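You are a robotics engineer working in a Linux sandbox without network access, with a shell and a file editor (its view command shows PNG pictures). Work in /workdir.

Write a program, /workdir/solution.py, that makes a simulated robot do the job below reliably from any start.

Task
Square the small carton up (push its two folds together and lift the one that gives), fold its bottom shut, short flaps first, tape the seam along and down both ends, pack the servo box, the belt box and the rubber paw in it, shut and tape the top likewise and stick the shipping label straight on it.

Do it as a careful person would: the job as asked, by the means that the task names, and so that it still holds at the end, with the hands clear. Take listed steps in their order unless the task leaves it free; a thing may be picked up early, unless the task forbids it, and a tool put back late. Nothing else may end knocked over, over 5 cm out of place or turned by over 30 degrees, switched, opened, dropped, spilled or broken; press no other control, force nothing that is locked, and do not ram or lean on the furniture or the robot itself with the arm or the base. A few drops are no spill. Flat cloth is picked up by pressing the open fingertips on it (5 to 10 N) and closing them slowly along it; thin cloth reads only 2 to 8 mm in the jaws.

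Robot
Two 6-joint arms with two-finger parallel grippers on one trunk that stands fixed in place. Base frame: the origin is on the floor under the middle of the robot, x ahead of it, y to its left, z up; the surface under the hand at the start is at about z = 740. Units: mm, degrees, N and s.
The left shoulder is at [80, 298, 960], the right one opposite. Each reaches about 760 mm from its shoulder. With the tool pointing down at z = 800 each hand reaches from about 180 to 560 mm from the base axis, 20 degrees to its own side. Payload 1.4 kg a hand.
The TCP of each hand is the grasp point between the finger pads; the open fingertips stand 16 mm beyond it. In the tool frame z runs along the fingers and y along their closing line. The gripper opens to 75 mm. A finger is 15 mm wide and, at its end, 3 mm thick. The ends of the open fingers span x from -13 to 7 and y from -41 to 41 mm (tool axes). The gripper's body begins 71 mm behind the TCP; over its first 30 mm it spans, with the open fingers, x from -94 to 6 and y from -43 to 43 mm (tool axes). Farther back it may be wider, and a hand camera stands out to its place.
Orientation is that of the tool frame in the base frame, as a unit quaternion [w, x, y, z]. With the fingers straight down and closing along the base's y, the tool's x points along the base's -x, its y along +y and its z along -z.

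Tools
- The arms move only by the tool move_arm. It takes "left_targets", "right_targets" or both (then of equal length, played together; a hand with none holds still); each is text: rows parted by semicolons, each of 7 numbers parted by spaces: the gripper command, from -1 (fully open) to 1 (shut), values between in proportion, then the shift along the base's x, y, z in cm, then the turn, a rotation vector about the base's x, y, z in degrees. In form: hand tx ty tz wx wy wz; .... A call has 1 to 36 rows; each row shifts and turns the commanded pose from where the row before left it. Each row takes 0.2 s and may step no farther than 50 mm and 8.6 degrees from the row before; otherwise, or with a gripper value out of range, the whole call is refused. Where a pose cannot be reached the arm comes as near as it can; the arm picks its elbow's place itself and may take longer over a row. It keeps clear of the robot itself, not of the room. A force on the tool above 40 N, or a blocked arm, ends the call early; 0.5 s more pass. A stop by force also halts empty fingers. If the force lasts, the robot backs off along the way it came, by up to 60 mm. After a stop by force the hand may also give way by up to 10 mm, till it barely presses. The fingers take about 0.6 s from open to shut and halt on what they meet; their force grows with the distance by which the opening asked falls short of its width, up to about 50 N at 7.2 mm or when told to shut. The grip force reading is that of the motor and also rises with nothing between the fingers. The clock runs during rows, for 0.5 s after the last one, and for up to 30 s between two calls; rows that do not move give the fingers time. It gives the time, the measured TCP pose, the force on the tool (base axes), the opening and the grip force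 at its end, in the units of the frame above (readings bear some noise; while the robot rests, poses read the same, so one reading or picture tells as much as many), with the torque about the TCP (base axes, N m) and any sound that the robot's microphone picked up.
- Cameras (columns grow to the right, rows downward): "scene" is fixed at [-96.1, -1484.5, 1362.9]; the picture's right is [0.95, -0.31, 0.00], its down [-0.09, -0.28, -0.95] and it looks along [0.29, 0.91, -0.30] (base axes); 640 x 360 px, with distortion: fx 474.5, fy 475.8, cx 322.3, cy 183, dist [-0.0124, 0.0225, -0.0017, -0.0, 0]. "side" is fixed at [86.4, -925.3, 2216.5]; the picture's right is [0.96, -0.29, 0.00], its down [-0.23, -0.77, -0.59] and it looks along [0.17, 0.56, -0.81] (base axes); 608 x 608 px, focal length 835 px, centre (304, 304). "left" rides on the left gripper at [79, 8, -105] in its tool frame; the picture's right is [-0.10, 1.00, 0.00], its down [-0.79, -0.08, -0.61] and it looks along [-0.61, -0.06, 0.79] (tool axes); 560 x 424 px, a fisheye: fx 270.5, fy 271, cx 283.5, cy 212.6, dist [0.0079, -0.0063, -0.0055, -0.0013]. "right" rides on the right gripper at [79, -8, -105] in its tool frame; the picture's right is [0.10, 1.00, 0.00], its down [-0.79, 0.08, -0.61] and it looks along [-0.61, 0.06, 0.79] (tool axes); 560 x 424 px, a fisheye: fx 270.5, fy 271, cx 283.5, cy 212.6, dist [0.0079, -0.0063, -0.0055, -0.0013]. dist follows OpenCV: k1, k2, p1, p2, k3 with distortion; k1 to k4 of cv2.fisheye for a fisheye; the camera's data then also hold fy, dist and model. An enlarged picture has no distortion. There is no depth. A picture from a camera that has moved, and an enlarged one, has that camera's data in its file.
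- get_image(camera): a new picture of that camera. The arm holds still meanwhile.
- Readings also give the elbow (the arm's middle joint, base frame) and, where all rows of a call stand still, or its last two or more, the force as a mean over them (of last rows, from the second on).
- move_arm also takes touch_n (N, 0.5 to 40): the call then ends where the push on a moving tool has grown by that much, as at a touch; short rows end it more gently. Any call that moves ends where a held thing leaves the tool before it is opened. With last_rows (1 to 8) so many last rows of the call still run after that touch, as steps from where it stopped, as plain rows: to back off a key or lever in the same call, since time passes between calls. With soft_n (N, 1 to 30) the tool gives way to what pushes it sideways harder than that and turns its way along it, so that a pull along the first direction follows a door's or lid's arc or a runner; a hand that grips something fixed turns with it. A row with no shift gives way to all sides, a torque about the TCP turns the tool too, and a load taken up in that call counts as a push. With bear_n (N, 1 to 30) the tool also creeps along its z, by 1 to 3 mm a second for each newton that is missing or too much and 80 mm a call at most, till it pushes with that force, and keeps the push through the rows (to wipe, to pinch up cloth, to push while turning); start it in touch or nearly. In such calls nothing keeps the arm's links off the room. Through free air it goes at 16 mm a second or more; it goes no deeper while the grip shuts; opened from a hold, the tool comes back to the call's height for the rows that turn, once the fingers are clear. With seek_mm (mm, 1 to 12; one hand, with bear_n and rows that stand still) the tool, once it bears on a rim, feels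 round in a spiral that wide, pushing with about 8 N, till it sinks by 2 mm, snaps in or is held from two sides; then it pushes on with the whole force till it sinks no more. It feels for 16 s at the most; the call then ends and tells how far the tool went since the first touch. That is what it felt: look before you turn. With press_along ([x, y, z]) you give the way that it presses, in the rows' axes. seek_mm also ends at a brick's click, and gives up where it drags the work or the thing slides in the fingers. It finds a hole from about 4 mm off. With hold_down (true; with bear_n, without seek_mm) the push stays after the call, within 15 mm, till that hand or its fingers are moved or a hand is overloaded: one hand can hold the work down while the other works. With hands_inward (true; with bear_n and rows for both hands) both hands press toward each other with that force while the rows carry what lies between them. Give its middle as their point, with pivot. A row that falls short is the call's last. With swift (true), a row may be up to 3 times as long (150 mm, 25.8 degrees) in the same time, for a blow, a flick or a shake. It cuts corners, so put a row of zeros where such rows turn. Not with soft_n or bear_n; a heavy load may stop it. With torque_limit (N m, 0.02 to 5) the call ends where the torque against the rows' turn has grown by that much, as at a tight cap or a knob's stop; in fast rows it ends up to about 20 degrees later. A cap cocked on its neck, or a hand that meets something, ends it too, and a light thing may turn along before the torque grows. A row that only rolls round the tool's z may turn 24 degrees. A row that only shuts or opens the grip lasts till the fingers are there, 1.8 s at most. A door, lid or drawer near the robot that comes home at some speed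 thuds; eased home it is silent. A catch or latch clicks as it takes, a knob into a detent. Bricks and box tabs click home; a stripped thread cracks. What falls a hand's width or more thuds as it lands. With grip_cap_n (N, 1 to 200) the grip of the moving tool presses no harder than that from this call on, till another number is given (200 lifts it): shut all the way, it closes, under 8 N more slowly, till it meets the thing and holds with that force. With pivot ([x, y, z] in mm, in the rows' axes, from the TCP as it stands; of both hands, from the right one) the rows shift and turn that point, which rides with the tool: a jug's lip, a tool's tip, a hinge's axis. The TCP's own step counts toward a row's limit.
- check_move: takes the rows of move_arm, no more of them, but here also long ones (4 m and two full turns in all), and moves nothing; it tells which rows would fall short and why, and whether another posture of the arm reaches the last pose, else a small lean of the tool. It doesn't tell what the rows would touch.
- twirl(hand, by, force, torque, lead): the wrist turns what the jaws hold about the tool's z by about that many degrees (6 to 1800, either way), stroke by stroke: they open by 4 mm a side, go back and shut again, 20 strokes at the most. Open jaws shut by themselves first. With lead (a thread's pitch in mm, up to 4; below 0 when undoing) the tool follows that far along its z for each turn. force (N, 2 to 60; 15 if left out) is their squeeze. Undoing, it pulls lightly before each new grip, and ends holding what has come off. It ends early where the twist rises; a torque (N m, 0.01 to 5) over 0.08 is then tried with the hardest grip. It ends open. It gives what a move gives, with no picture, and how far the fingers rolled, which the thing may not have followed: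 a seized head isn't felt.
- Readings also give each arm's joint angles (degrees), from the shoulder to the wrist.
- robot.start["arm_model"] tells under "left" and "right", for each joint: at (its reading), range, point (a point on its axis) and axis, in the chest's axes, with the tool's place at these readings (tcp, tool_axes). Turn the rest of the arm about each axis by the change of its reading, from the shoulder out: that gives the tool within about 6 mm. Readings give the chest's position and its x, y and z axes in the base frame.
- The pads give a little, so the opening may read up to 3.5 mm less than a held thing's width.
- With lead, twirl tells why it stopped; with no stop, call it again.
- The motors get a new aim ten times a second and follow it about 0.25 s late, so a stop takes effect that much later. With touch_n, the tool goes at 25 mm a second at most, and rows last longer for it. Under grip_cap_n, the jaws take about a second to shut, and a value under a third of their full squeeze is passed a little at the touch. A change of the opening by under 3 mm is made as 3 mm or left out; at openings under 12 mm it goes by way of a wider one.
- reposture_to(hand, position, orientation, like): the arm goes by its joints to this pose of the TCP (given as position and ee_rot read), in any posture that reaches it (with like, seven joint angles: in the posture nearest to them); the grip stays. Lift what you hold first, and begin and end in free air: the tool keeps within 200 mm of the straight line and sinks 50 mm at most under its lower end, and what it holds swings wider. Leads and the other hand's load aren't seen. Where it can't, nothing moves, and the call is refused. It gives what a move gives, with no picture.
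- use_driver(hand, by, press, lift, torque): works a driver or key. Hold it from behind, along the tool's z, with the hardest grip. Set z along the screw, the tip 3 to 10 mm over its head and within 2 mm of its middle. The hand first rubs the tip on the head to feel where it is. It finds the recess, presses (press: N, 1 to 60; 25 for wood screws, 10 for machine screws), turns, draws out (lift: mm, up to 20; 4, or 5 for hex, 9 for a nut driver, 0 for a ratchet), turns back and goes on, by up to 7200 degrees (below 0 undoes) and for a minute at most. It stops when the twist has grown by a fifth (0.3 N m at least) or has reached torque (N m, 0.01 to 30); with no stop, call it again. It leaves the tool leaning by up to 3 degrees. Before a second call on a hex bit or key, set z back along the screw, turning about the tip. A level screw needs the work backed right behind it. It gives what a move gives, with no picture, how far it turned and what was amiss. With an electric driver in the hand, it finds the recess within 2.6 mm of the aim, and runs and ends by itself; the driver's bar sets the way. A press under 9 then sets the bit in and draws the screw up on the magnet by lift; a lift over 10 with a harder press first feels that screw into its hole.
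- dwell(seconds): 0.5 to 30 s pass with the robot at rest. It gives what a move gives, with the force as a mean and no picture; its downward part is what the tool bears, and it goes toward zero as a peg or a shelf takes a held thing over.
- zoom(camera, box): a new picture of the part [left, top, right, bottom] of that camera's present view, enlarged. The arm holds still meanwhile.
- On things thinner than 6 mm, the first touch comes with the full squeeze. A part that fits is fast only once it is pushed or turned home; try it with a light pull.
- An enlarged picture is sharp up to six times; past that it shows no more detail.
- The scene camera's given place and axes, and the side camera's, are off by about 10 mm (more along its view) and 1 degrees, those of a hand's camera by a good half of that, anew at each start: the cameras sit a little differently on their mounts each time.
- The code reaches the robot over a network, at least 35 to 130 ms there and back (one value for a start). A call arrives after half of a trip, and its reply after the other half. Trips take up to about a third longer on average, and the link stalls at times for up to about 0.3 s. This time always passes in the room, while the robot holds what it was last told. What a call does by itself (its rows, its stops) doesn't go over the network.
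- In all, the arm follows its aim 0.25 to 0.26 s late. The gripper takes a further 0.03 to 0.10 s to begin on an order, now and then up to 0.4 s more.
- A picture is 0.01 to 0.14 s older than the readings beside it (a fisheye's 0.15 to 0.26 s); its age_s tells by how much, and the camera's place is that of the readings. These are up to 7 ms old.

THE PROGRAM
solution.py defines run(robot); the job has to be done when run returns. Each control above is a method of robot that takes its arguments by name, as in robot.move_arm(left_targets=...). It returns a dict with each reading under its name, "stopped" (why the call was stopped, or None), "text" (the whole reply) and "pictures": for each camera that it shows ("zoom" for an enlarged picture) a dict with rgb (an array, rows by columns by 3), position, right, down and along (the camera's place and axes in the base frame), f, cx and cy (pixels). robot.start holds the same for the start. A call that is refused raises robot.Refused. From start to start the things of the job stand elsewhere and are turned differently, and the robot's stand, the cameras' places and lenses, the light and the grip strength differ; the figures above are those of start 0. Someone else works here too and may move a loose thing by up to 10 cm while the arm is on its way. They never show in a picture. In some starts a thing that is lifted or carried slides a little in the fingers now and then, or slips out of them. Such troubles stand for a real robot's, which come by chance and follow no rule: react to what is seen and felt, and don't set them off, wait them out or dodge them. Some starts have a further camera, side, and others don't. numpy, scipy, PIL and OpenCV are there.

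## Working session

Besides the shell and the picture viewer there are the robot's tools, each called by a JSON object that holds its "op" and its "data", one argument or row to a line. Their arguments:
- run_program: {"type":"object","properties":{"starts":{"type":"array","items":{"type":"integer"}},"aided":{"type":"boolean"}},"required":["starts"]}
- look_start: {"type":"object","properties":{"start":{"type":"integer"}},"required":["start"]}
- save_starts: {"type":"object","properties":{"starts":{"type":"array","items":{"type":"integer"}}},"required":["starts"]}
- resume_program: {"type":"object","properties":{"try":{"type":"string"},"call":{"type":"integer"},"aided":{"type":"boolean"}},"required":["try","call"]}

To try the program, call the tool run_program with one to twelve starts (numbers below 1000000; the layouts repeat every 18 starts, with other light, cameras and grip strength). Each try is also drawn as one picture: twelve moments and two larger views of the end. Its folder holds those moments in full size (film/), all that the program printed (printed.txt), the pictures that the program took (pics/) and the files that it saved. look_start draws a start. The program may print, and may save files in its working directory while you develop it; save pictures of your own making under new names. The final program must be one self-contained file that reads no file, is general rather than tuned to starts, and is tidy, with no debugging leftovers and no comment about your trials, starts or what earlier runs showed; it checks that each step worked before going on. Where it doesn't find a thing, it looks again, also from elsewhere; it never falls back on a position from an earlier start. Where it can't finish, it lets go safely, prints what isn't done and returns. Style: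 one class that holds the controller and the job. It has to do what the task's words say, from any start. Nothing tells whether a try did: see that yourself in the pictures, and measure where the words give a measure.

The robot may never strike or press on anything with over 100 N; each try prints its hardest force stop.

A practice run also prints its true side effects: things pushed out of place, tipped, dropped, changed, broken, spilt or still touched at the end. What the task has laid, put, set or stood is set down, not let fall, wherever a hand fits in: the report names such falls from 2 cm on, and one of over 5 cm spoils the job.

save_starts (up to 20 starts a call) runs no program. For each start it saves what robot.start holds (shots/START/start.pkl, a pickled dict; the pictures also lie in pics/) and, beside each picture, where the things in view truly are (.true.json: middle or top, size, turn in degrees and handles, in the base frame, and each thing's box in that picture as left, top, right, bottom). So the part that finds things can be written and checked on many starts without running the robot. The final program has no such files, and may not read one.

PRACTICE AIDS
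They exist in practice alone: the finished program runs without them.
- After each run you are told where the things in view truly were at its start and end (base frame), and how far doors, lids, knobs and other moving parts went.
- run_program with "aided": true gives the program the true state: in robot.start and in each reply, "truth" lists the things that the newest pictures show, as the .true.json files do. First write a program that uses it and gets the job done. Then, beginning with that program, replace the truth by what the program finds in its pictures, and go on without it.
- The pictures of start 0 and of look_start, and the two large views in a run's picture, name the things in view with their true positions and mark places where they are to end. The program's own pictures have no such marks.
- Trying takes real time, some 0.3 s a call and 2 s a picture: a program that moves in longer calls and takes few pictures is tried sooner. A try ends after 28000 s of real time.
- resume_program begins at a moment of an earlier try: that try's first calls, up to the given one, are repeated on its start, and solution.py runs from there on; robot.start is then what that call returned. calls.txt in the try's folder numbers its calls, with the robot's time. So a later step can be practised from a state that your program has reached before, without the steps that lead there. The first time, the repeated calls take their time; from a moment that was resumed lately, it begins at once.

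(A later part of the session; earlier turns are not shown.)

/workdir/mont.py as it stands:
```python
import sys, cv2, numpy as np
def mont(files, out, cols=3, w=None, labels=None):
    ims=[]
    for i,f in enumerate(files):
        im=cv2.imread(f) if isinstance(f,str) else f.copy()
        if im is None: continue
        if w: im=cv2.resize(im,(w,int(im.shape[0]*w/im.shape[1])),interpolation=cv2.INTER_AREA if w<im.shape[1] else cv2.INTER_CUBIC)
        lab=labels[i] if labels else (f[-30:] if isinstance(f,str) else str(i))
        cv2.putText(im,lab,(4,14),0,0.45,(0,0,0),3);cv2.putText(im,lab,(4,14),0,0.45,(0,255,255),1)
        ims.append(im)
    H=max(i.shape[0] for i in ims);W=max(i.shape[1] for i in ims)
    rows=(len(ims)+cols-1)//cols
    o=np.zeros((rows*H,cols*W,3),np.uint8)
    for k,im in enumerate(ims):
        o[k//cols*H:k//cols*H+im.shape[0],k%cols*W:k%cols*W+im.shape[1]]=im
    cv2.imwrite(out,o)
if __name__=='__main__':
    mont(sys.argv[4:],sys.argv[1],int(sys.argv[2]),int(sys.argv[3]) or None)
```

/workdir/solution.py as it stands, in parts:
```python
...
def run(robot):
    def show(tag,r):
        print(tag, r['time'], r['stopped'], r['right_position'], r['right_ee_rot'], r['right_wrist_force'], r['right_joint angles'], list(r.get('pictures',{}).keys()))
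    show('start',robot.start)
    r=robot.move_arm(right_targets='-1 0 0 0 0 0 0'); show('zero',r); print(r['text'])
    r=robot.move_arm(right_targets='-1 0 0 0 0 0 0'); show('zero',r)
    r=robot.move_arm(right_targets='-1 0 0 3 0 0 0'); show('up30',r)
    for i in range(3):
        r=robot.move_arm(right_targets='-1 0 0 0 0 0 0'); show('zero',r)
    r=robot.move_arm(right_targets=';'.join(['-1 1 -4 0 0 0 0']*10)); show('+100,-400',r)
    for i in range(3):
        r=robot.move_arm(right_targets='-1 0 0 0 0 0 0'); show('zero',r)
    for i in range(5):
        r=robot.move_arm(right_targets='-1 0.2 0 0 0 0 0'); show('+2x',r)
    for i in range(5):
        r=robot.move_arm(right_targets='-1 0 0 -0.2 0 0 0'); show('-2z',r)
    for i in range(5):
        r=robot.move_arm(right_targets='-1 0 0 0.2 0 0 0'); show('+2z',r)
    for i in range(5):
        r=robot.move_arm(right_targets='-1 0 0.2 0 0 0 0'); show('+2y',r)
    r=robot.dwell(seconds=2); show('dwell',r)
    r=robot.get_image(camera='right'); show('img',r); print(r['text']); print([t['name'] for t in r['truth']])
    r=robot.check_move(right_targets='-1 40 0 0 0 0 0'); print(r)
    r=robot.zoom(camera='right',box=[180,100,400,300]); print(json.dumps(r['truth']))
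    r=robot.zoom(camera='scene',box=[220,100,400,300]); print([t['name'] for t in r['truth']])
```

{"op": "run_program", "data": {
  "starts": [0],
  "aided": true
}}

```text
start 0: the program crashed; ended at 30 s after 32 calls; force stops 0; side effects: none; picture: runs/003_start0/film.png
truly, at the start (base frame, mm): small carton middle [419.0, -71.0, 742.0], turned -84.0 degrees; servo box middle [389.0, 236.0, 764.0], turned 114.0 degrees; small carton inside top [377.0, -75.0, 818.0], turned -84.0 degrees; belt box middle [294.0, 255.0, 761.0], turned 109.0 degrees; rubber paw middle [350.0, 333.0, 764.0], turned -69.0 degrees; shipping label middle [541.0, 209.0, 815.0], turned -98.0 degrees; order board middle [335.0, 271.0, 744.0], turned 111.0 degrees; small carton left bottom flap middle [334.0, -45.0, 748.0], turned to 0.0 degrees (shut 90.0, open 0.0); small carton front bottom flap middle [333.0, -80.0, 742.0], turned to 0.0 degrees (shut 90.0, open 0.0); small carton left wall middle [416.0, -36.0, 748.0], turned to 2.0 degrees (shut 90.0, open 0.0); small carton back bottom flap middle [348.0, -229.0, 751.0], turned to 0.0 degrees (shut 90.0, open 0.0); label feeder middle [567.0, 205.0, 777.0], turned -98.0 degrees; small carton right bottom flap middle [356.0, -264.0, 744.0], turned to -0.0 degrees (shut 90.0, open 0.0); small carton back wall middle [434.0, -221.0, 751.0], turned to 178.0 degrees (shut 90.0, open 0.0); small carton left top flap middle [498.0, -28.0, 748.0], turned to 0.0 degrees (shut 90.0, open 0.0); small carton front top flap middle [505.0, -63.0, 742.0], turned to 0.0 degrees (shut 90.0, open 0.0)
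truly, at the end (base frame, mm): small carton middle [419.0, -71.0, 742.0], turned -84.0 degrees; servo box middle [389.0, 236.0, 764.0], turned 114.0 degrees; small carton inside top [377.0, -75.0, 818.0], turned -84.0 degrees; belt box middle [294.0, 255.0, 761.0], turned 109.0 degrees; rubber paw middle [350.0, 333.0, 764.0], turned -69.0 degrees; shipping label middle [541.0, 209.0, 815.0], turned -98.0 degrees; order board middle [335.0, 271.0, 744.0], turned 111.0 degrees; red tape gun middle [402.0, -502.0, 769.0], turned 8.0 degrees; label feeder middle [567.0, 205.0, 777.0], turned -98.0 degrees; small carton right bottom flap middle [356.0, -264.0, 744.0], turned to -0.0 degrees (shut 90.0, open 0.0); small carton right wall middle [438.0, -256.0, 744.0], turned to 2.0 degrees (shut 90.0, open 0.0); small carton back bottom flap middle [348.0, -229.0, 751.0], turned to 0.0 degrees (shut 90.0, open 0.0); small carton back wall middle [434.0, -221.0, 751.0], turned to 178.0 degrees (shut 90.0, open 0.0); teal t-shirt middle [589.0, 429.0, 772.0], its own corners (two of the hem, then the upper outer ends) [[504.0, 415.0, 742.0], [581.0, 433.0, 741.0], [637.0, 331.0, 741.0], [532.0, 503.0, 741.0]], the middle of its top edge [679.0, 402.0, 742.0], 20% lying open; small carton right top flap middle [520.0, -247.0, 744.0], turned to -0.0 degrees (shut 90.0, open 0.0); small carton back top flap middle [520.0, -212.0, 751.0], turned to 0.0 degrees (shut 90.0, open 0.0)
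truly, parts that move: small carton left bottom flap turns from 90 (shut) to 0 (open) degrees: 0 at the start, 0 to 0 on the way, 0 at the end; small carton front bottom flap turns from 90 (shut) to 0 (open) degrees: 0 at the start, 0 to 0 on the way, 0 at the end; small carton left wall turns from 90 (shut) to 0 (open) degrees: 2 at the start, 2 to 2 on the way, 2 at the end; small carton back bottom flap turns from 90 (shut) to 0 (open) degrees: 0 at the start, 0 to 0 on the way, 0 at the end; small carton right bottom flap turns from 90 (shut) to 0 (open) degrees: -0 at the start, -0 to -0 on the way, -0 at the end; small carton back wall turns from 90 (shut) to 0 (open) degrees: 178 at the start, 178 to 178 on the way, 178 at the end; small carton left top flap turns from 90 (shut) to 0 (open) degrees: 0 at the start, 0 to 0 on the way, 0 at the end; small carton front top flap turns from 90 (shut) to 0 (open) degrees: 0 at the start, 0 to 0 on the way, 0 at the end
 985.4] [0.005, -0.001, 1.0, -0.007] [-0.6, -1.2, 0.9] [-23.6, 27.1, 0.0, 69.5, 82.5, 90.5, -23.7] []
-2z 17.5 None [376.2, -459.2, 982.3] [0.004, -0.001, 1.0, -0.006] [0.0, -1.4, 0.6] [-23.6, 27.1, 0.0, 70.3, 81.9, 90.5, -23.7] []
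-2z 18.4 None [376.3, -459.2, 980.4] [0.004, -0.001, 1.0, -0.006] [0.0, -1.4, 0.8] [-23.6, 27.1, 0.0, 70.7, 81.5, 90.5, -23.7] []
+2z 19.2 None [375.6, -459.1, 980.6] [0.001, -0.001, 1.0, -0.005] [-1.2, -0.1, -1.6] [-23.6, 27.1, 0.0, 70.7, 81.8, 90.5, -23.7] []
+2z 20.0 None [375.1, -458.8, 980.9] [0.0, -0.001, 1.0, -0.005] [-2.0, 0.6, -0.8] [-23.6, 27.1, 0.0, 70.7, 81.9, 90.5, -23.7] []
+2z 20.9 None [375.7, -458.8, 984.0] [0.003, -0.001, 1.0, -0.006] [0.2, -0.2, 0.0] [-23.6, 27.1, 0.0, 69.9, 82.5, 90.5, -23.7] []
+2z 21.8 None [375.7, -458.7, 986.4] [0.003, -0.001, 1.0, -0.006] [-2.8, 0.5, -2.0] [-23.6, 27.2, 0.0, 69.3, 83.0, 90.5, -23.7] []
+2z 22.6 None [375.4, -458.4, 987.5] [0.002, -0.001, 1.0, -0.006] [-3.3, 0.5, -1.6] [-23.6, 27.2, 0.0, 69.1, 83.2, 90.5, -23.7] []
+2y 23.4 None [376.1, -456.5, 987.3] [0.003, -0.001, 1.0, -0.006] [-2.6, 0.6, -0.6] [-23.3, 27.2, 0.0, 69.1, 83.2, 90.5, -23.4] []
+2y 24.4 None [375.9, -456.0, 987.4] [0.002, -0.001, 1.0, -0.005] [-1.0, -0.4, 0.2] [-23.2, 27.1, 0.0, 69.1, 83.4, 90.5, -23.3] []
+2y 25.2 None [377.0, -453.6, 987.5] [0.002, -0.001, 1.0, -0.005] [-1.1, 0.2, 0.4] [-22.8, 27.1, 0.0, 69.1, 83.3, 90.5, -23.0] []
+2y 26.0 None [376.1, -451.4, 985.5] [-0.003, -0.001, 1.0, -0.003] [-0.8, 0.7, 0.2] [-22.6, 27.1, 0.0, 69.6, 83.3, 90.5, -22.7] []
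+2y 26.8 None [376.7, -449.6, 985.6] [-0.002, -0.001, 1.0, -0.003] [1.6, -1.3, 0.8] [-22.3, 27.1, 0.0, 69.7, 83.3, 90.5, -22.4] []
dwell 29.4 None [376.7, -449.5, 985.6] [-0.002, -0.001, 1.0, -0.003] [1.3, -0.7, 0.4] [-22.3, 27.1, 0.0, 69.7, 83.3, 90.5, -22.4] []
Traceback (most recent call last):
  File "solution.py", line 23, in run
    r=robot.get_image(camera='right'); show('img',r); print(r['text']); print([t['name'] for t in r['truth']])
                                       ~~~~^^^^^^^^^
  File "solution.py", line 4, in show
    print(tag, r['time'], r['stopped'], r['right_position'], r['right_ee_rot'], r['right_wrist_force'], r['right_joint angles'], list(r.get('pictures',{}).keys()))
               ~^^^^^^^^
KeyError: 'time'
```

```bash
cd /workdir; head -48 runs/003_start0/printed.txt; cat runs/003_start0/pics/001_right.true.json 2>/dev/null | head -c 1500; ls runs/003_start0/pics
```

```text
start 0.0 None [267.3, -56.8, 956.9] [0.003, -0.001, 1.0, -0.001] [-0.3, -0.9, 0.2] [44.2, 17.1, 0.0, 90.1, 72.7, 90.2, 44.1] ['scene', 'right', 'left', 'side']
zero 0.8 None [267.4, -56.9, 956.9] [0.003, -0.001, 1.0, -0.001] [0.1, 0.0, 1.2] [44.2, 17.1, 0.0, 90.1, 72.7, 90.2, 44.1] []
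time: 0.8
left_position: [358.0, 265.8, 956.6]
left_ee_rot: [0.002, 0.0, 1.0, 0.005]
left_wrist_force: [-0.5, -0.2, 0.3]
left_mean force: [0.01, -0.05, 0.22]
left_moment: [0.0, -0.02, 0.0]
left_width: 75.1
left_finger_force: 0.0
left_joint angles: [6.0, 15.7, 0.0, 91.9, 72.3, 90.7, 6.1]
left_elbow: [151.0, 289.9, 1214.1]
right_position: [267.4, -56.9, 956.9]
right_ee_rot: [0.003, -0.001, 1.0, -0.001]
right_wrist_force: [0.1, 0.0, 1.2]
right_mean force: [0.31, -0.19, -0.1]
right_moment: [-0.01, 0.0, -0.01]
right_width: 75.1
right_finger_force: 0.0
right_joint angles: [44.2, 17.1, 0.0, 90.1, 72.7, 90.2, 44.1]
right_elbow: [130.0, -232.1, 1212.0]
right joints allow a turn about the tool's z of: [70.0, -170.0]
chest position: [-0.1, -0.0, 959.9]
chest axes: [[1.0, 0.0, 0.0], [0.0, 1.0, 0.0], [0.0, 0.0, 1.0]]
zero 1.7 None [267.4, -56.9, 956.9] [0.003, -0.001, 1.0, -0.001] [-0.6, 0.4, 0.1] [44.2, 17.1, 0.0, 90.1, 72.7, 90.2, 44.1] []
up30 2.5 None [266.5, -57.4, 984.2] [0.0, -0.001, 1.0, -0.003] [-1.9, -1.4, -1.5] [44.2, 17.1, 0.0, 83.9, 79.2, 90.2, 44.1] []
zero 3.3 None [266.9, -57.5, 984.3] [0.0, -0.001, 1.0, -0.003] [-0.7, -1.1, -0.9] [44.1, 17.1, 0.0, 83.9, 79.2, 90.2, 44.1] []
zero 4.1 None [266.9, -57.5, 984.3] [0.0, -0.001, 1.0, -0.003] [-1.4, -1.3, -1.0] [44.1, 17.1, 0.0, 83.9, 79.2, 90.2, 44.1] []
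zero 4.9 None [266.9, -57.5, 984.4] [0.001, -0.001, 1.0, -0.003] [-0.2, -1.6, -1.0] [44.1, 17.1, 0.0, 83.9, 79.2, 90.2, 44.1] []
+100,-400 7.6 None [366.0, -456.5, 987.7] [0.002, 0.001, 1.0, -0.006] [-4.6, 2.9, -3.2] [-23.9, 24.8, 0.0, 72.5, 82.2, 90.5, -23.8] []
zero 8.4 None [366.5, -457.1, 986.9] [0.002, 0.001, 1.0, -0.006] [-2.6, 1.0, -1.6] [-23.9, 24.9, 0.0, 72.5, 82.1, 90.6, -23.8] []
zero 9.2 None [366.5, -457.1, 986.9] [0.002, 0.001, 1.0, -0.006] [-2.3, 1.4, -1.7] [-23.9, 24.9, 0.0, 72.5, 82.1, 90.6, -23.8] []
zero 10.0 None [366.5, -457.1, 986.9] [0.002, 0.001, 1.0, -0.006] [-3.5, 1.1, -0.3] [-23.9, 24.9, 0.0, 72.4, 82.1, 90.6, -23.8] []
+2x 10.8 None [368.5, -457.2, 987.3] [0.002, 0.0, 1.0, -0.006] [-2.9, 0.9, -1.9] [-23.8, 25.4, 0.0, 71.7, 82.4, 90.6, -23.8] []
+2x 11.6 None [370.2, -457.6, 987.6] [0.002, 0.0, 1.0, -0.006] [-2.7, 2.2, -1.0] [-23.8, 25.8, 0.0, 71.0, 82.6, 90.6, -23.8] []
+2x 12.5 None [372.4, -457.9, 988.4] [0.003, -0.001, 1.0, -0.007] [-3.0, 0.4, -2.5] [-23.7, 26.3, 0.0, 70.2, 82.9, 90.5, -23.7] []
+2x 13.3 None [374.1, -458.4, 987.8] [0.003, -0.001, 1.0, -0.006] [-2.8, 1.2, -1.5] [-23.6, 26.8, 0.0, 69.5, 83.1, 90.5, -23.7] []
+2x 14.1 None [374.7, -458.9, 988.1] [0.003, -0.001, 1.0, -0.006] [-2.2, 0.7, -1.4] [-23.6, 27.0, 0.0, 69.1, 83.3, 90.5, -23.7] []
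-2z 14.9 None [375.4, -458.9, 987.6] [0.003, -0.001, 1.0, -0.006] [-0.3, 0.2, 0.2] [-23.6, 27.1, 0.0, 69.0, 83.2, 90.5, -23.7] []
-2z 15.9 None [376.7, -459.4, 987.3] [0.005, -0.001, 1.0, -0.008] [0.6, -0.6, 1.6] [-23.6, 27.1, 0.0, 69.1, 82.8, 90.5, -23.7] []
-2z 16.7 None [376.5, -459.6, 985.4] [0.005, -0.001, 1.0, -0.007] [-0.6, -1.2, 0.9] [-23.6, 27.1, 0.0, 69.5, 82.5, 90.5, -23.7] []
-2z 17.5 None [376.2, -459.2, 982.3] [0.004, -0.001, 1.0, -0.006] [0.0, -1.4, 0.6] [-23.6, 27.1, 0.0, 70.3, 81.9, 90.5, -23.7] []
-2z 18.4 None [376.3, -459.2, 980.4] [0.004, -0.001, 1.0, -0.006] [0.0, -1.4, 0.8] [-23.6, 27.1, 0.0, 70.7, 81.5, 90.5, -23.7] []
+2z 19.2 None [375.6, -459.1, 980.6] [0.001, -0.001, 1.0, -0.005] [-1.2, -0.1, -1.6] [-23.6, 27.1, 0.0, 70.7, 81.8, 90.5, -23.7] []
+2z 20.0 None [375.1, -458.8, 980.9] [0.0, -0.001, 1.0, -0.005] [-2.0, 0.6, -0.8] [-23.6, 27.1, 0.0, 70.7, 81.9, 90.5, -23.7] []
+2z 20.9 None [375.7, -458.8, 984.0] [0.003, -0.001, 1.0, -0.006] [0.2, -0.2, 0.0] [-23.6, 27.1, 0.0, 69.9, 82.5, 90.5, -23.7] []
+2z 21.8 None [375.7, -458.7, 986.4] [0.003, -0.001, 1.0, -0.006] [-2.8, 0.5, -2.0] [-23.6, 27.2, 0.0, 69.3, 83.0, 90.5, -23.7] []
+2z 22.6 None [375.4, -458.4, 987.5] [0.002, -0.001, 1.0, -0.006] [-3.3, 0.5, -1.6] [-23.6, 27.2, 0.0, 69.1, 83.2, 90.5, -23.7] []
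000_left.json
000_left.png
000_right.json
000_right.png
000_scene.json
000_scene.png
000_side.json
000_side.png
037_right.json
037_right.png
```

View /workdir/runs/003_start0/film.png

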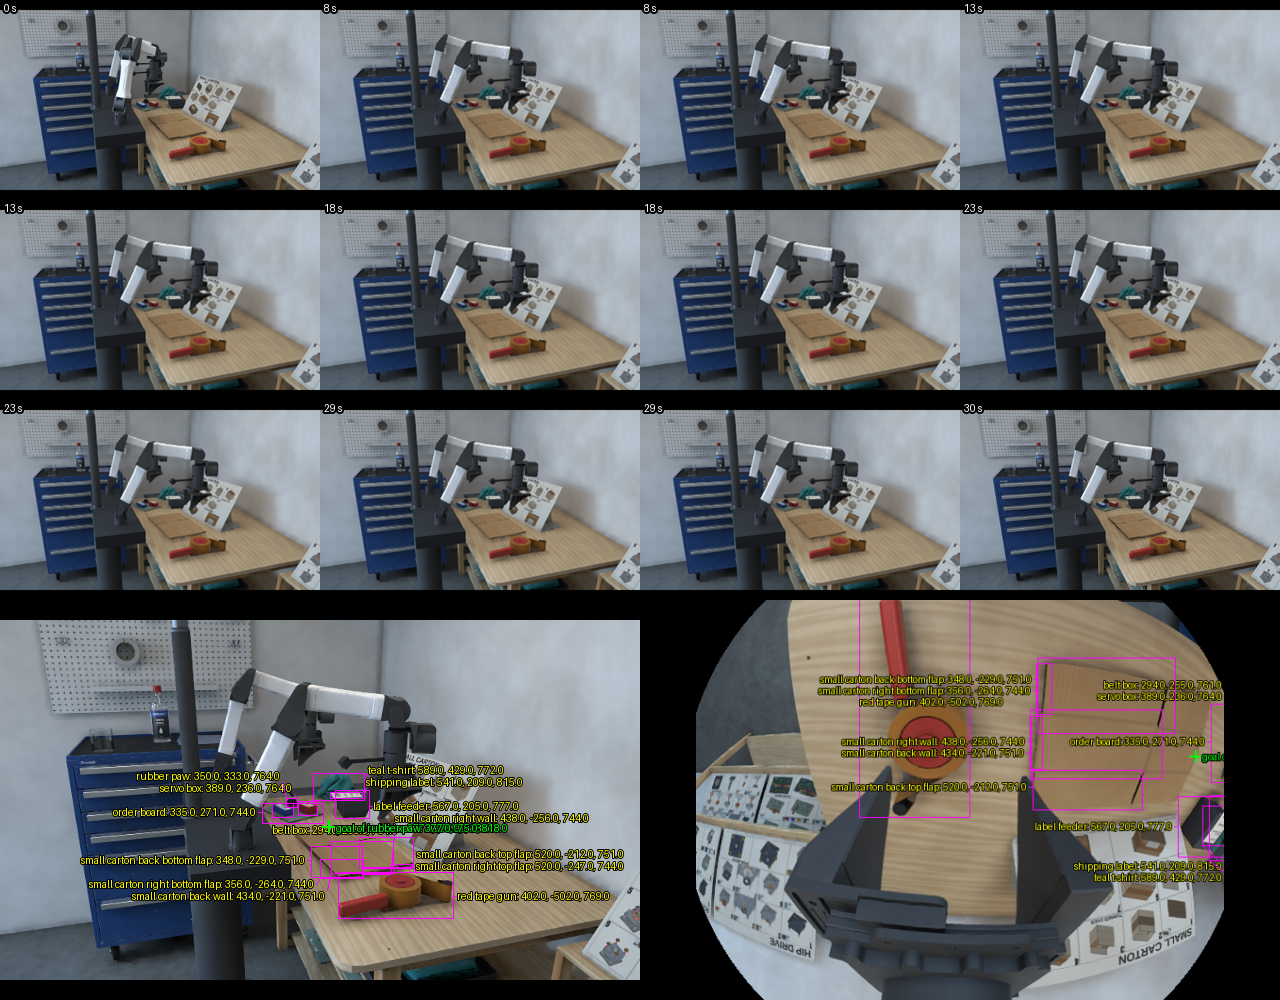

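```bash
cd /workdir
cat > lib.py <<'EOF'
import numpy as np, json, time, pickle, cv2
from scipy.spatial.transform import Rotation as Rot
np.set_printoptions(precision=1, suppress=True, linewidth=200)
def V(*a): return np.array(a, float)
def unit(v): v=np.asarray(v,float); return v/np.linalg.norm(v)
def rot(axis, deg): return Rot.from_rotvec(unit(axis)*np.radians(deg)).as_matrix()
def Rz(d): return rot((0,0,1),d)
def Ry(d): return rot((0,1,0),d)
def Rx(d): return rot((1,0,0),d)
def q2R(q): return Rot.from_quat([q[1],q[2],q[3],q[0]]).as_matrix()
def rv(R): return np.degrees(Rot.from_matrix(R).as_rotvec())
def fromrv(v): return Rot.from_rotvec(np.radians(v)).as_matrix()
DOWN=np.diag([-1.,1,-1])
def frame(z,x):
    z=unit(z); x=unit(np.asarray(x,float)-z*np.dot(x,z)); return np.column_stack([x,np.cross(z,x),z])
class Kin:
    def __init__(s,model,chest=(0,0,960)):
        idx=[0,1,3,4,5,6]
        s.at=np.array(model['at'])[idx]; s.rng=np.array(model['range'])[idx]
        s.pt=np.array(model['point'])[idx]+chest; s.ax=np.array([unit(model['axis'][i]) for i in idx])
        s.tcp=np.array(model['tcp'])+chest; u,_,v=np.linalg.svd(np.array(model['tool_axes']).T); s.R=u@v
    def fk(s,q,full=False):
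        R=np.eye(3); t=np.zeros(3); P=[];A=[]
        for i in range(6):
            p=R@s.pt[i]+t; a=R@s.ax[i]; P.append(p);A.append(a)
            M=Rot.from_rotvec(a*np.radians(q[i]-s.at[i])).as_matrix()
            R=M@R; t=M@(t-p)+p
        if full: return R@s.tcp+t, R@s.R, np.array(P), np.array(A)
        return R@s.tcp+t, R@s.R
    def ik(s,p,R,q0=None):
        q=np.array(s.at if q0 is None else q0,float)
        for it in range(60):
            pc,Rc,P,A=s.fk(q,True)
            e=np.r_[p-pc,Rot.from_matrix(R@Rc.T).as_rotvec()*200]
            if np.abs(e).max()<0.05: break
            J=np.vstack([np.cross(A,pc-P).T,A.T*200])
            d=np.degrees(np.linalg.solve(J.T@J+25*np.eye(6),J.T@e)); d*=min(1,20/np.abs(d).max())
            q=q+d
        return q,np.abs(e).max(),np.minimum(q-s.rng[:,0],s.rng[:,1]-q).min()
class Dev:
    def __init__(s,robot):
        s.r=robot; s.last=robot.start; s.log=[]; s.truth={}
        if 'right_position' not in s.last: s.last=robot.dwell(seconds=0.5)
        s.cmd={h:s.pose(h) for h in ('left','right')}
        s.g={h:float(np.clip(1-2*s.last[h+'_width']/75,-1,1)) for h in ('left','right')}
        for h in s.g:
            if s.last[h+'_finger_force']>8: s.g[h]=1.0
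        s.n=0
        s.upd(robot.start)
    def upd(s,r):
        for t in r.get('truth') or []: s.truth[t['name'].replace('small carton ','')]=t
    def pose(s,h): return np.array(s.last[h+'_position'],float), q2R(s.last[h+'_ee_rot'])
    def q(s,h): return np.array(s.last[h+'_joint angles'])[[0,1,3,4,5,6]]
    def show(s,tag='',hs=('left','right')):
        r=s.last; o=f"{tag} t={r['time']}"
        for h in hs:
            p,R=s.pose(h); c=s.cmd[h]
            o+=f" | {h[0]} p{p} e{p-c[0]} er{rv(R@c[1].T)} F{np.array(r[h+'_wrist_force'])} w{r[h+'_width']}"
        if r['stopped']: o+=' STOP '+str(r['stopped'])
        for k in r:
            if 'sound' in k or 'hear' in k or 'micro' in k: o+=f' {k}:{r[k]}'
        print(o)
    def sync(s,h): s.cmd[h]=s.pose(h)
    def path(s,L=None,R=None,v=40,w=8,tag='',**kw):
        """waypoints (p,R,g) per hand, same count; None entries keep."""
        hs={h:x for h,x in (('left',L),('right',R)) if x is not None}
        n=len(next(iter(hs.values()))); rows={h:[] for h in hs}
        cur={h:(s.cmd[h][0],s.cmd[h][1],s.g[h]) for h in hs}
        for i in range(n):
            tg={}
            for h in hs:
                wp=list(hs[h][i])+[None]*2
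                tg[h]=tuple(cur[h][k] if wp[k] is None else wp[k] for k in range(3))
            m=max(1,*[int(np.ceil(max(np.linalg.norm(tg[h][0]-cur[h][0])/v,np.linalg.norm(rv(tg[h][1]@cur[h][1].T))/w)-1e-6)) for h in hs])
            for h in hs:
                d=(tg[h][0]-cur[h][0])/m; a=rv(tg[h][1]@cur[h][1].T)/m
                rows[h]+=[(tg[h][2],d,a)]*m
                cur[h]=tg[h]
        N=len(next(iter(rows.values())))
        for k in range(0,N,36):
            args={h+'_targets':';'.join('%.3f %.4f %.4f %.4f %.4f %.4f %.4f'%(g,*(d/10),*a) for g,d,a in rows[h][k:k+36]) for h in hs}
            s.last=s.r.move_arm(**args,**kw); s.n+=1
            for h in hs:
                p,Rm=s.cmd[h]
                for g,d,a in rows[h][k:k+36]: p=p+d; Rm=fromrv(a)@Rm; s.g[h]=g
                s.cmd[h]=(p,Rm)
            s.log.append((tag,s.last['text']))
            if s.last['stopped']:
                s.show(tag,hs)
                for h in hs: s.sync(h)
                return s.last
        if tag: s.show(tag,hs)
        return s.last
    def go(s,h,p=None,R=None,g=None,**kw):
        p=None if p is None else np.array(p,float)
        return s.path(**{h[0].upper():[(p,R,g)]},**kw)
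    def by(s,h,d,**kw): return s.go(h,s.cmd[h][0]+d,**kw)
    def grip(s,h,g,**kw): return s.path(**{h[0].upper():[(None,None,g)]},**kw)
    def wait(s,t=0.5,tag=''):
        s.last=s.r.dwell(seconds=t); s.n+=1
        if tag: s.show(tag)
    def pic(s,cam,name=None):
        r=s.r.get_image(camera=cam); s.upd(r); s.n+=1; p=r['pictures'][cam]; s.save(p,name,r); return p
    def save(s,p,name,r):
        if name:
            cv2.imwrite(name+'.png',p['rgb'][:,:,::-1])
            pickle.dump(dict(pic=p,read={k:v for k,v in s.last.items() if k not in('pictures','truth')},truth=r.get('truth')),open(name+'.pkl','wb'))
    def zoom(s,cam,box,name=None):
        r=s.r.zoom(camera=cam,box=[int(b) for b in box]); s.upd(r); s.n+=1; p=r['pictures']['zoom']; s.save(p,name,r); return p
    def angles(s,tag=''):
        print(tag,{k.replace(' flap','').replace('bottom','b').replace('top','t'):t['now'] for k,t in sorted(s.truth.items()) if 'now' in t},[(s.truth[k]['centre'],s.truth[k]['yaw'],s.truth[k]['tilt']) for k in ('small carton',) if k in s.truth], 'call',s.n)
EOF
cat > mk.py <<'EOF'
import sys
open('/workdir/solution.py','w').write(''.join(open('/workdir/'+f).read()+'\n' for f in ['lib.py']+sys.argv[1:]))
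EOF
cat > e.py <<'EOF'
def run(robot):
    d=Dev(robot); k=Kin(robot.start['arm_model']['right'])
    def chk():
        p,R=k.fk(d.q('right')); P,Q=d.pose('right'); print('fk err',p-P,rv(R@Q.T))
    d.go('right',(400,-480,900),DOWN,tag='a'); chk()
    d.pic('right','g0'); d.zoom('right',[180,0,380,230],'g0z')
    print(d.truth.get('red tape gun'))
    d.zoom('scene',[320,120,450,250],'h0')
    d.go('right',(400,-480,900),Rz(90)@DOWN,tag='b'); chk()
    d.zoom('scene',[320,120,450,250],'h1')
    d.grip('right',1); d.wait(0.5)
    d.zoom('scene',[320,120,450,250],'h2')
    d.go('right',(400,-480,900),Rz(-90)@DOWN,tag='c'); chk()
    d.zoom('scene',[320,120,450,250],'h3')
    d.go('right',(560,-480,860),DOWN,g=-1,tag='d'); chk()
    d.pic('right','g1'); d.zoom('right',[180,0,380,200],'g1z')
    d.go('right',(520,-400,830),Rz(-90)@DOWN,tag='e'); chk()
    d.pic('right','g2'); d.zoom('right',[180,30,380,230],'g2z')
    d.zoom('side',[460,510,530,580],'g3z')
    d.zoom('scene',[415,245,465,295],'g4z')
EOF
python3 mk.py e.py
```

```text
(no output)
```

{"op": "run_program", "data": {
  "starts": [0],
  "aided": true
}}

```text
start 0: the program ran to its end; ended at 22 s after 19 calls; force stops 0; side effects: none; picture: runs/004_start0/film.png
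truly, at the start (base frame, mm): small carton middle [419.0, -71.0, 742.0], turned -84.0 degrees; servo box middle [389.0, 236.0, 764.0], turned 114.0 degrees; small carton inside top [377.0, -75.0, 818.0], turned -84.0 degrees; belt box middle [294.0, 255.0, 761.0], turned 109.0 degrees; rubber paw middle [350.0, 333.0, 764.0], turned -69.0 degrees; shipping label middle [541.0, 209.0, 815.0], turned -98.0 degrees; order board middle [335.0, 271.0, 744.0], turned 111.0 degrees; small carton left bottom flap middle [334.0, -45.0, 748.0], turned to 0.0 degrees (shut 90.0, open 0.0); small carton front bottom flap middle [333.0, -80.0, 742.0], turned to 0.0 degrees (shut 90.0, open 0.0); small carton left wall middle [416.0, -36.0, 748.0], turned to 2.0 degrees (shut 90.0, open 0.0); small carton back bottom flap middle [348.0, -229.0, 751.0], turned to 0.0 degrees (shut 90.0, open 0.0); label feeder middle [567.0, 205.0, 777.0], turned -98.0 degrees; small carton right bottom flap middle [356.0, -264.0, 744.0], turned to -0.0 degrees (shut 90.0, open 0.0); small carton back wall middle [434.0, -221.0, 751.0], turned to 178.0 degrees (shut 90.0, open 0.0); small carton left top flap middle [498.0, -28.0, 748.0], turned to 0.0 degrees (shut 90.0, open 0.0); small carton front top flap middle [505.0, -63.0, 742.0], turned to 0.0 degrees (shut 90.0, open 0.0)
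truly, at the end (base frame, mm): small carton middle [419.0, -71.0, 742.0], turned -84.0 degrees; servo box middle [389.0, 236.0, 764.0], turned 114.0 degrees; small carton inside top [377.0, -75.0, 818.0], turned -84.0 degrees; belt box middle [294.0, 255.0, 761.0], turned 109.0 degrees; rubber paw middle [350.0, 333.0, 764.0], turned -69.0 degrees; shipping label middle [541.0, 209.0, 815.0], turned -98.0 degrees; red tape gun middle [402.0, -502.0, 769.0], turned 8.0 degrees; small carton right wall middle [438.0, -256.0, 744.0], turned to 2.0 degrees (shut 90.0, open 0.0); small carton right bottom flap middle [356.0, -264.0, 744.0], turned to -0.0 degrees (shut 90.0, open 0.0); small carton right top flap middle [520.0, -247.0, 744.0], turned to -0.0 degrees (shut 90.0, open 0.0); small carton back wall middle [434.0, -221.0, 751.0], turned to 178.0 degrees (shut 90.0, open 0.0); order board middle [335.0, 271.0, 744.0], turned 111.0 degrees; small carton back bottom flap middle [348.0, -229.0, 751.0], turned to 0.0 degrees (shut 90.0, open 0.0); small carton back top flap middle [520.0, -212.0, 751.0], turned to 0.0 degrees (shut 90.0, open 0.0); label feeder middle [567.0, 205.0, 777.0], turned -98.0 degrees; teal t-shirt middle [589.0, 429.0, 772.0], its own corners (two of the hem, then the upper outer ends) [[504.0, 415.0, 742.0], [581.0, 433.0, 741.0], [637.0, 331.0, 741.0], [532.0, 503.0, 741.0]], the middle of its top edge [679.0, 402.0, 742.0], 20% lying open
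truly, parts that move: small carton left bottom flap turns from 90 (shut) to 0 (open) degrees: 0 at the start, 0 to 0 on the way, 0 at the end; small carton front bottom flap turns from 90 (shut) to 0 (open) degrees: 0 at the start, 0 to 0 on the way, 0 at the end; small carton left wall turns from 90 (shut) to 0 (open) degrees: 2 at the start, 2 to 2 on the way, 2 at the end; small carton back bottom flap turns from 90 (shut) to 0 (open) degrees: 0 at the start, 0 to 0 on the way, 0 at the end; small carton right bottom flap turns from 90 (shut) to 0 (open) degrees: -0 at the start, -0 to -0 on the way, -0 at the end; small carton back wall turns from 90 (shut) to 0 (open) degrees: 178 at the start, 178 to 178 on the way, 178 at the end; small carton left top flap turns from 90 (shut) to 0 (open) degrees: 0 at the start, 0 to 0 on the way, 0 at the end; small carton front top flap turns from 90 (shut) to 0 (open) degrees: 0 at the start, 0 to 0 on the way, 0 at the end
a t=3.0 | r p[ 399.7 -480.6  905.1] e[-0.3 -0.6  5.1] er[-0.7 -0.  -0. ] F[-4.   2.1 -1.2] w75.1
fk err [0.2 0.1 0.1] [-0.1  0.  -0. ]
{'name': 'red tape gun', 'centre': [402.0, -502.0, 769.0], 'size': [307.0, 125.0, 58.0], 'yaw': 8.0, 'tilt': 0, 'foot_top_z': [740.0, 798.0], 'handles': [[312.0, -533.0, 769.0]]}
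b t=6.5 | r p[ 400.4 -479.7  897.5] e[ 0.4  0.3 -2.5] er[ 0.2  0.7 -0.2] F[ 2.6 -0.8  0.6] w75.1
fk err [ 0.1 -0.3 -0.2] [-0.1 -0.  -0. ]
c t=14.9 | r p[ 400.8 -480.   896.9] e[ 0.8 -0.  -3.1] er[0.5 0.6 0.3] F[ 4.  -1.6  0.3] w0.0
fk err [ 0.2 -0.1 -0. ] [-0.1  0.  -0. ]
d t=17.4 | r p[ 492.2 -481.8  876.2] e[-67.8  -1.8  16.2] er[  0.1  -0.7 -38.2] F[ 5.2 -2.   0.6] w75.1
fk err [-0.1 -0.4  0.1] [-0.1  0.  -0. ]
e t=21.0 | r p[ 449.9 -398.5  841.5] e[-70.1   1.5  11.5] er[ -0.4   0.6 -37.5] F[-0.2 -0.4 -0.1] w75.1
fk err [ 0.3  0.2 -0.3] [ 0.1 -0.1  0. ]
```

```bash
cd /workdir/runs/004_start0; ls; python3 -c "
import pickle
print(pickle.load(open('g1.pkl','rb'))['read']['text'])"; python3 ../../mont.py ../../v/a.png 4 480 h0.png h1.png h2.png h3.png g0z.png g1z.png g2.png g3z.png g4z.png
```

```text
calls.txt
film
film.png
g0.pkl
g0.png
g0z.pkl
g0z.png
g1.pkl
g1.png
g1z.pkl
g1z.png
g2.pkl
g2.png
g2z.pkl
g2z.png
g3z.pkl
g3z.png
g4z.pkl
g4z.png
h0.pkl
h0.png
h1.pkl
h1.png
h2.pkl
h2.png
h3.pkl
h3.png
pics
printed.txt
solution.py
time: 17.4
left_position: [357.9, 265.7, 956.5]
left_ee_rot: [0.002, 0.0, 1.0, 0.005]
left_wrist_force: [-0.3, 0.5, 0.1]
left_moment: [-0.01, 0.01, -0.02]
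left_width: 75.1
left_finger_force: 0.1
left_joint angles: [6.1, 15.7, 0.0, 91.9, 72.3, 90.6, 6.1]
left_elbow: [151.0, 289.9, 1214.1]
right_position: [492.2, -481.8, 876.2]
right_ee_rot: [0.006, 0.327, 0.945, 0.001]
right_wrist_force: [5.2, -2.0, 0.6]
right_moment: [0.06, 0.06, -0.02]
right_width: 75.1
right_finger_force: 0.1
right_joint angles: [-24.2, 66.1, 0.0, 26.2, 87.0, 89.9, 14.0]
right_elbow: [297.8, -407.0, 1066.8]
right hand out of reach, approached as far as the arm can: row 8 (row 8: joint 4 at its end (1 is at the shoulder); short by 16.0 mm and 8.0 degrees)
right joints allow a turn about the tool's z of: [100.0, -130.0]
chest position: [-0.1, -0.0, 959.9]
chest axes: [[1.0, 0.0, 0.0], [0.0, 1.0, 0.0], [0.0, 0.0, 1.0]]
```

View /workdir/v/a.png

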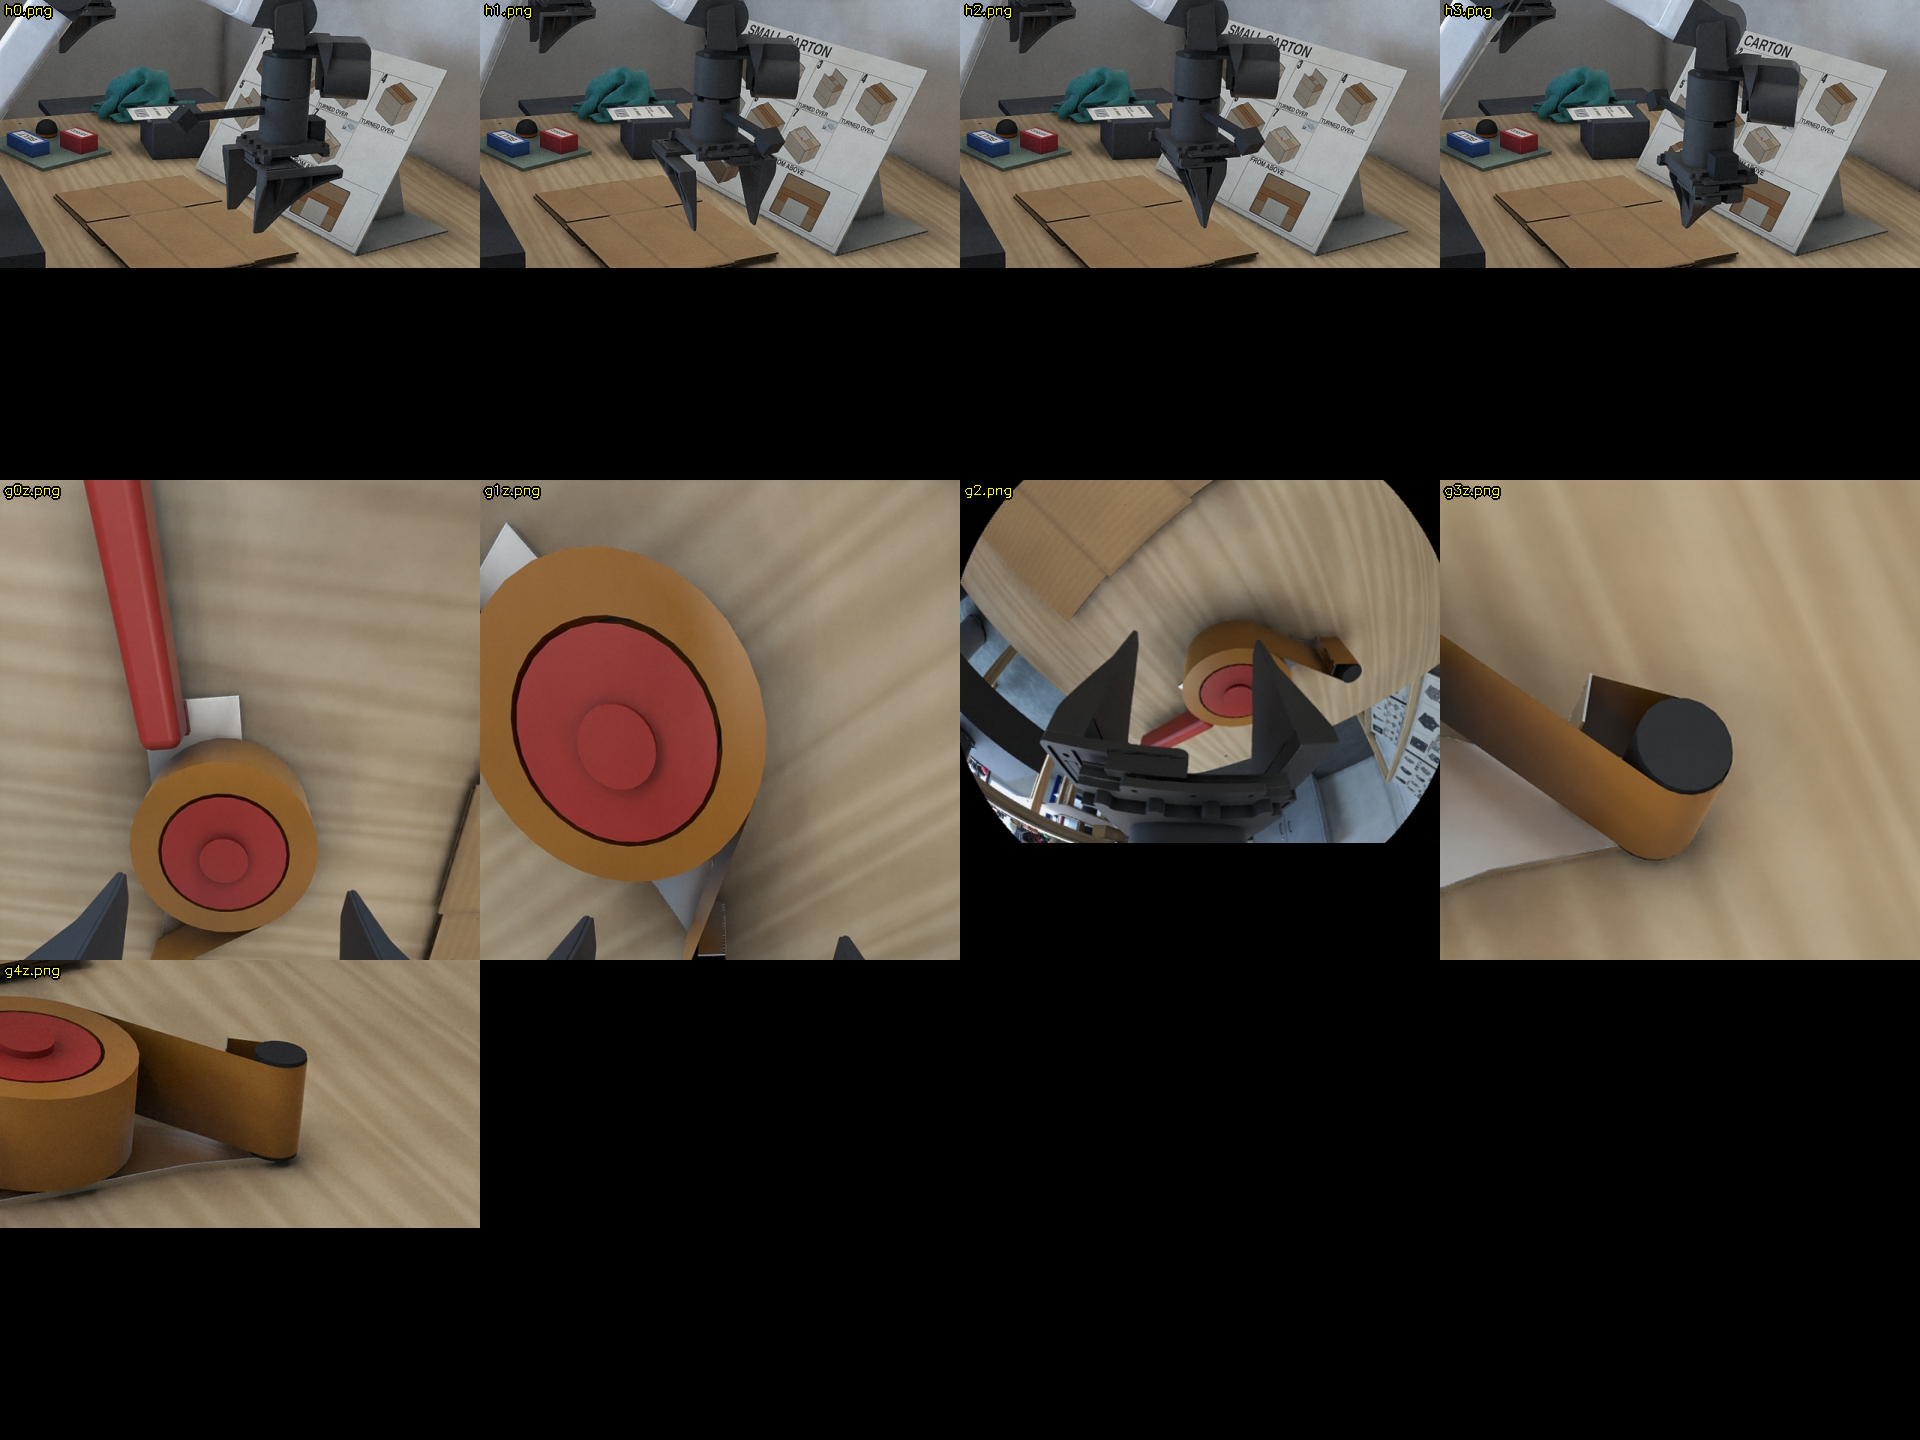

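```bash
cd /workdir; python3 - <<'EOF'
s=open('lib.py').read()
s=s.replace("""            if s.last['stopped']:
                s.show(tag,hs)""","""            if 'out of reach' in s.last['text']:
                s.last['stopped']=s.last['stopped'] or [l for l in s.last['text'].split('\\n') if 'out of reach' in l][0]
            if s.last['stopped']:
                s.show(tag,hs)""")
s+='''
TIP=16
def tipto(p,R): return np.asarray(p,float)-TIP*R[:,2]
class Frame:
    def __init__(s,o,yaw): s.o=np.array(o,float); s.R=Rz(yaw)
    def p(s,*a): return s.o+s.R@np.array(a,float)
    def d(s,*a): return s.R@np.array(a,float)
    def inv(s,p): return s.R.T@(np.asarray(p)-s.o)
def sind(a): return np.sin(np.radians(a))
def cosd(a): return np.cos(np.radians(a))
'''
open('lib.py','w').write(s)
EOF
cat > e.py <<'EOF'
def run(robot):
    d=Dev(robot)
    t=d.truth['small carton']; C=Frame((t['centre'][0],t['centre'][1],740),t['yaw'])
    def RL(a): return frame(C.d(sind(a),0,-cosd(a)),C.d(0,-1,0))
    def RR(a): return frame(C.d(-sind(a),0,-cosd(a)),C.d(0,-1,0))
    l,r=RL(15),RR(45)
    d.path(L=[(tipto(C.p(-130,0,150),l),l,1),(tipto(C.p(-130,0,25),l),l,1)],R=[(tipto(C.p(285,0,150),r),r,1),(tipto(C.p(285,0,25),r),r,1)],tag='above')
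    for h in ('left','right'):
        d.by(h,V(0,0,-40),touch_n=5,tag='touch')
        print(h,C.inv(d.pose(h)[0]+16*d.pose(h)[1][:,2]))
        d.by(h,V(0,0,2),tag='up')
    d.by('left',C.d(16,0,0),v=5,tag='left in')
    d.by('right',C.d(-20,0,0),v=5,tag='right in')
    d.zoom('scene',[270,180,410,270],'a0'); d.angles()
    for i in range(3):
        d.by('right',C.d(-8,0,0),v=4,tag='right in')
        d.zoom('scene',[270,180,410,270],'a%d'%(i+1)); d.angles()
EOF
python3 mk.py e.py
```

```text
(no output)
```

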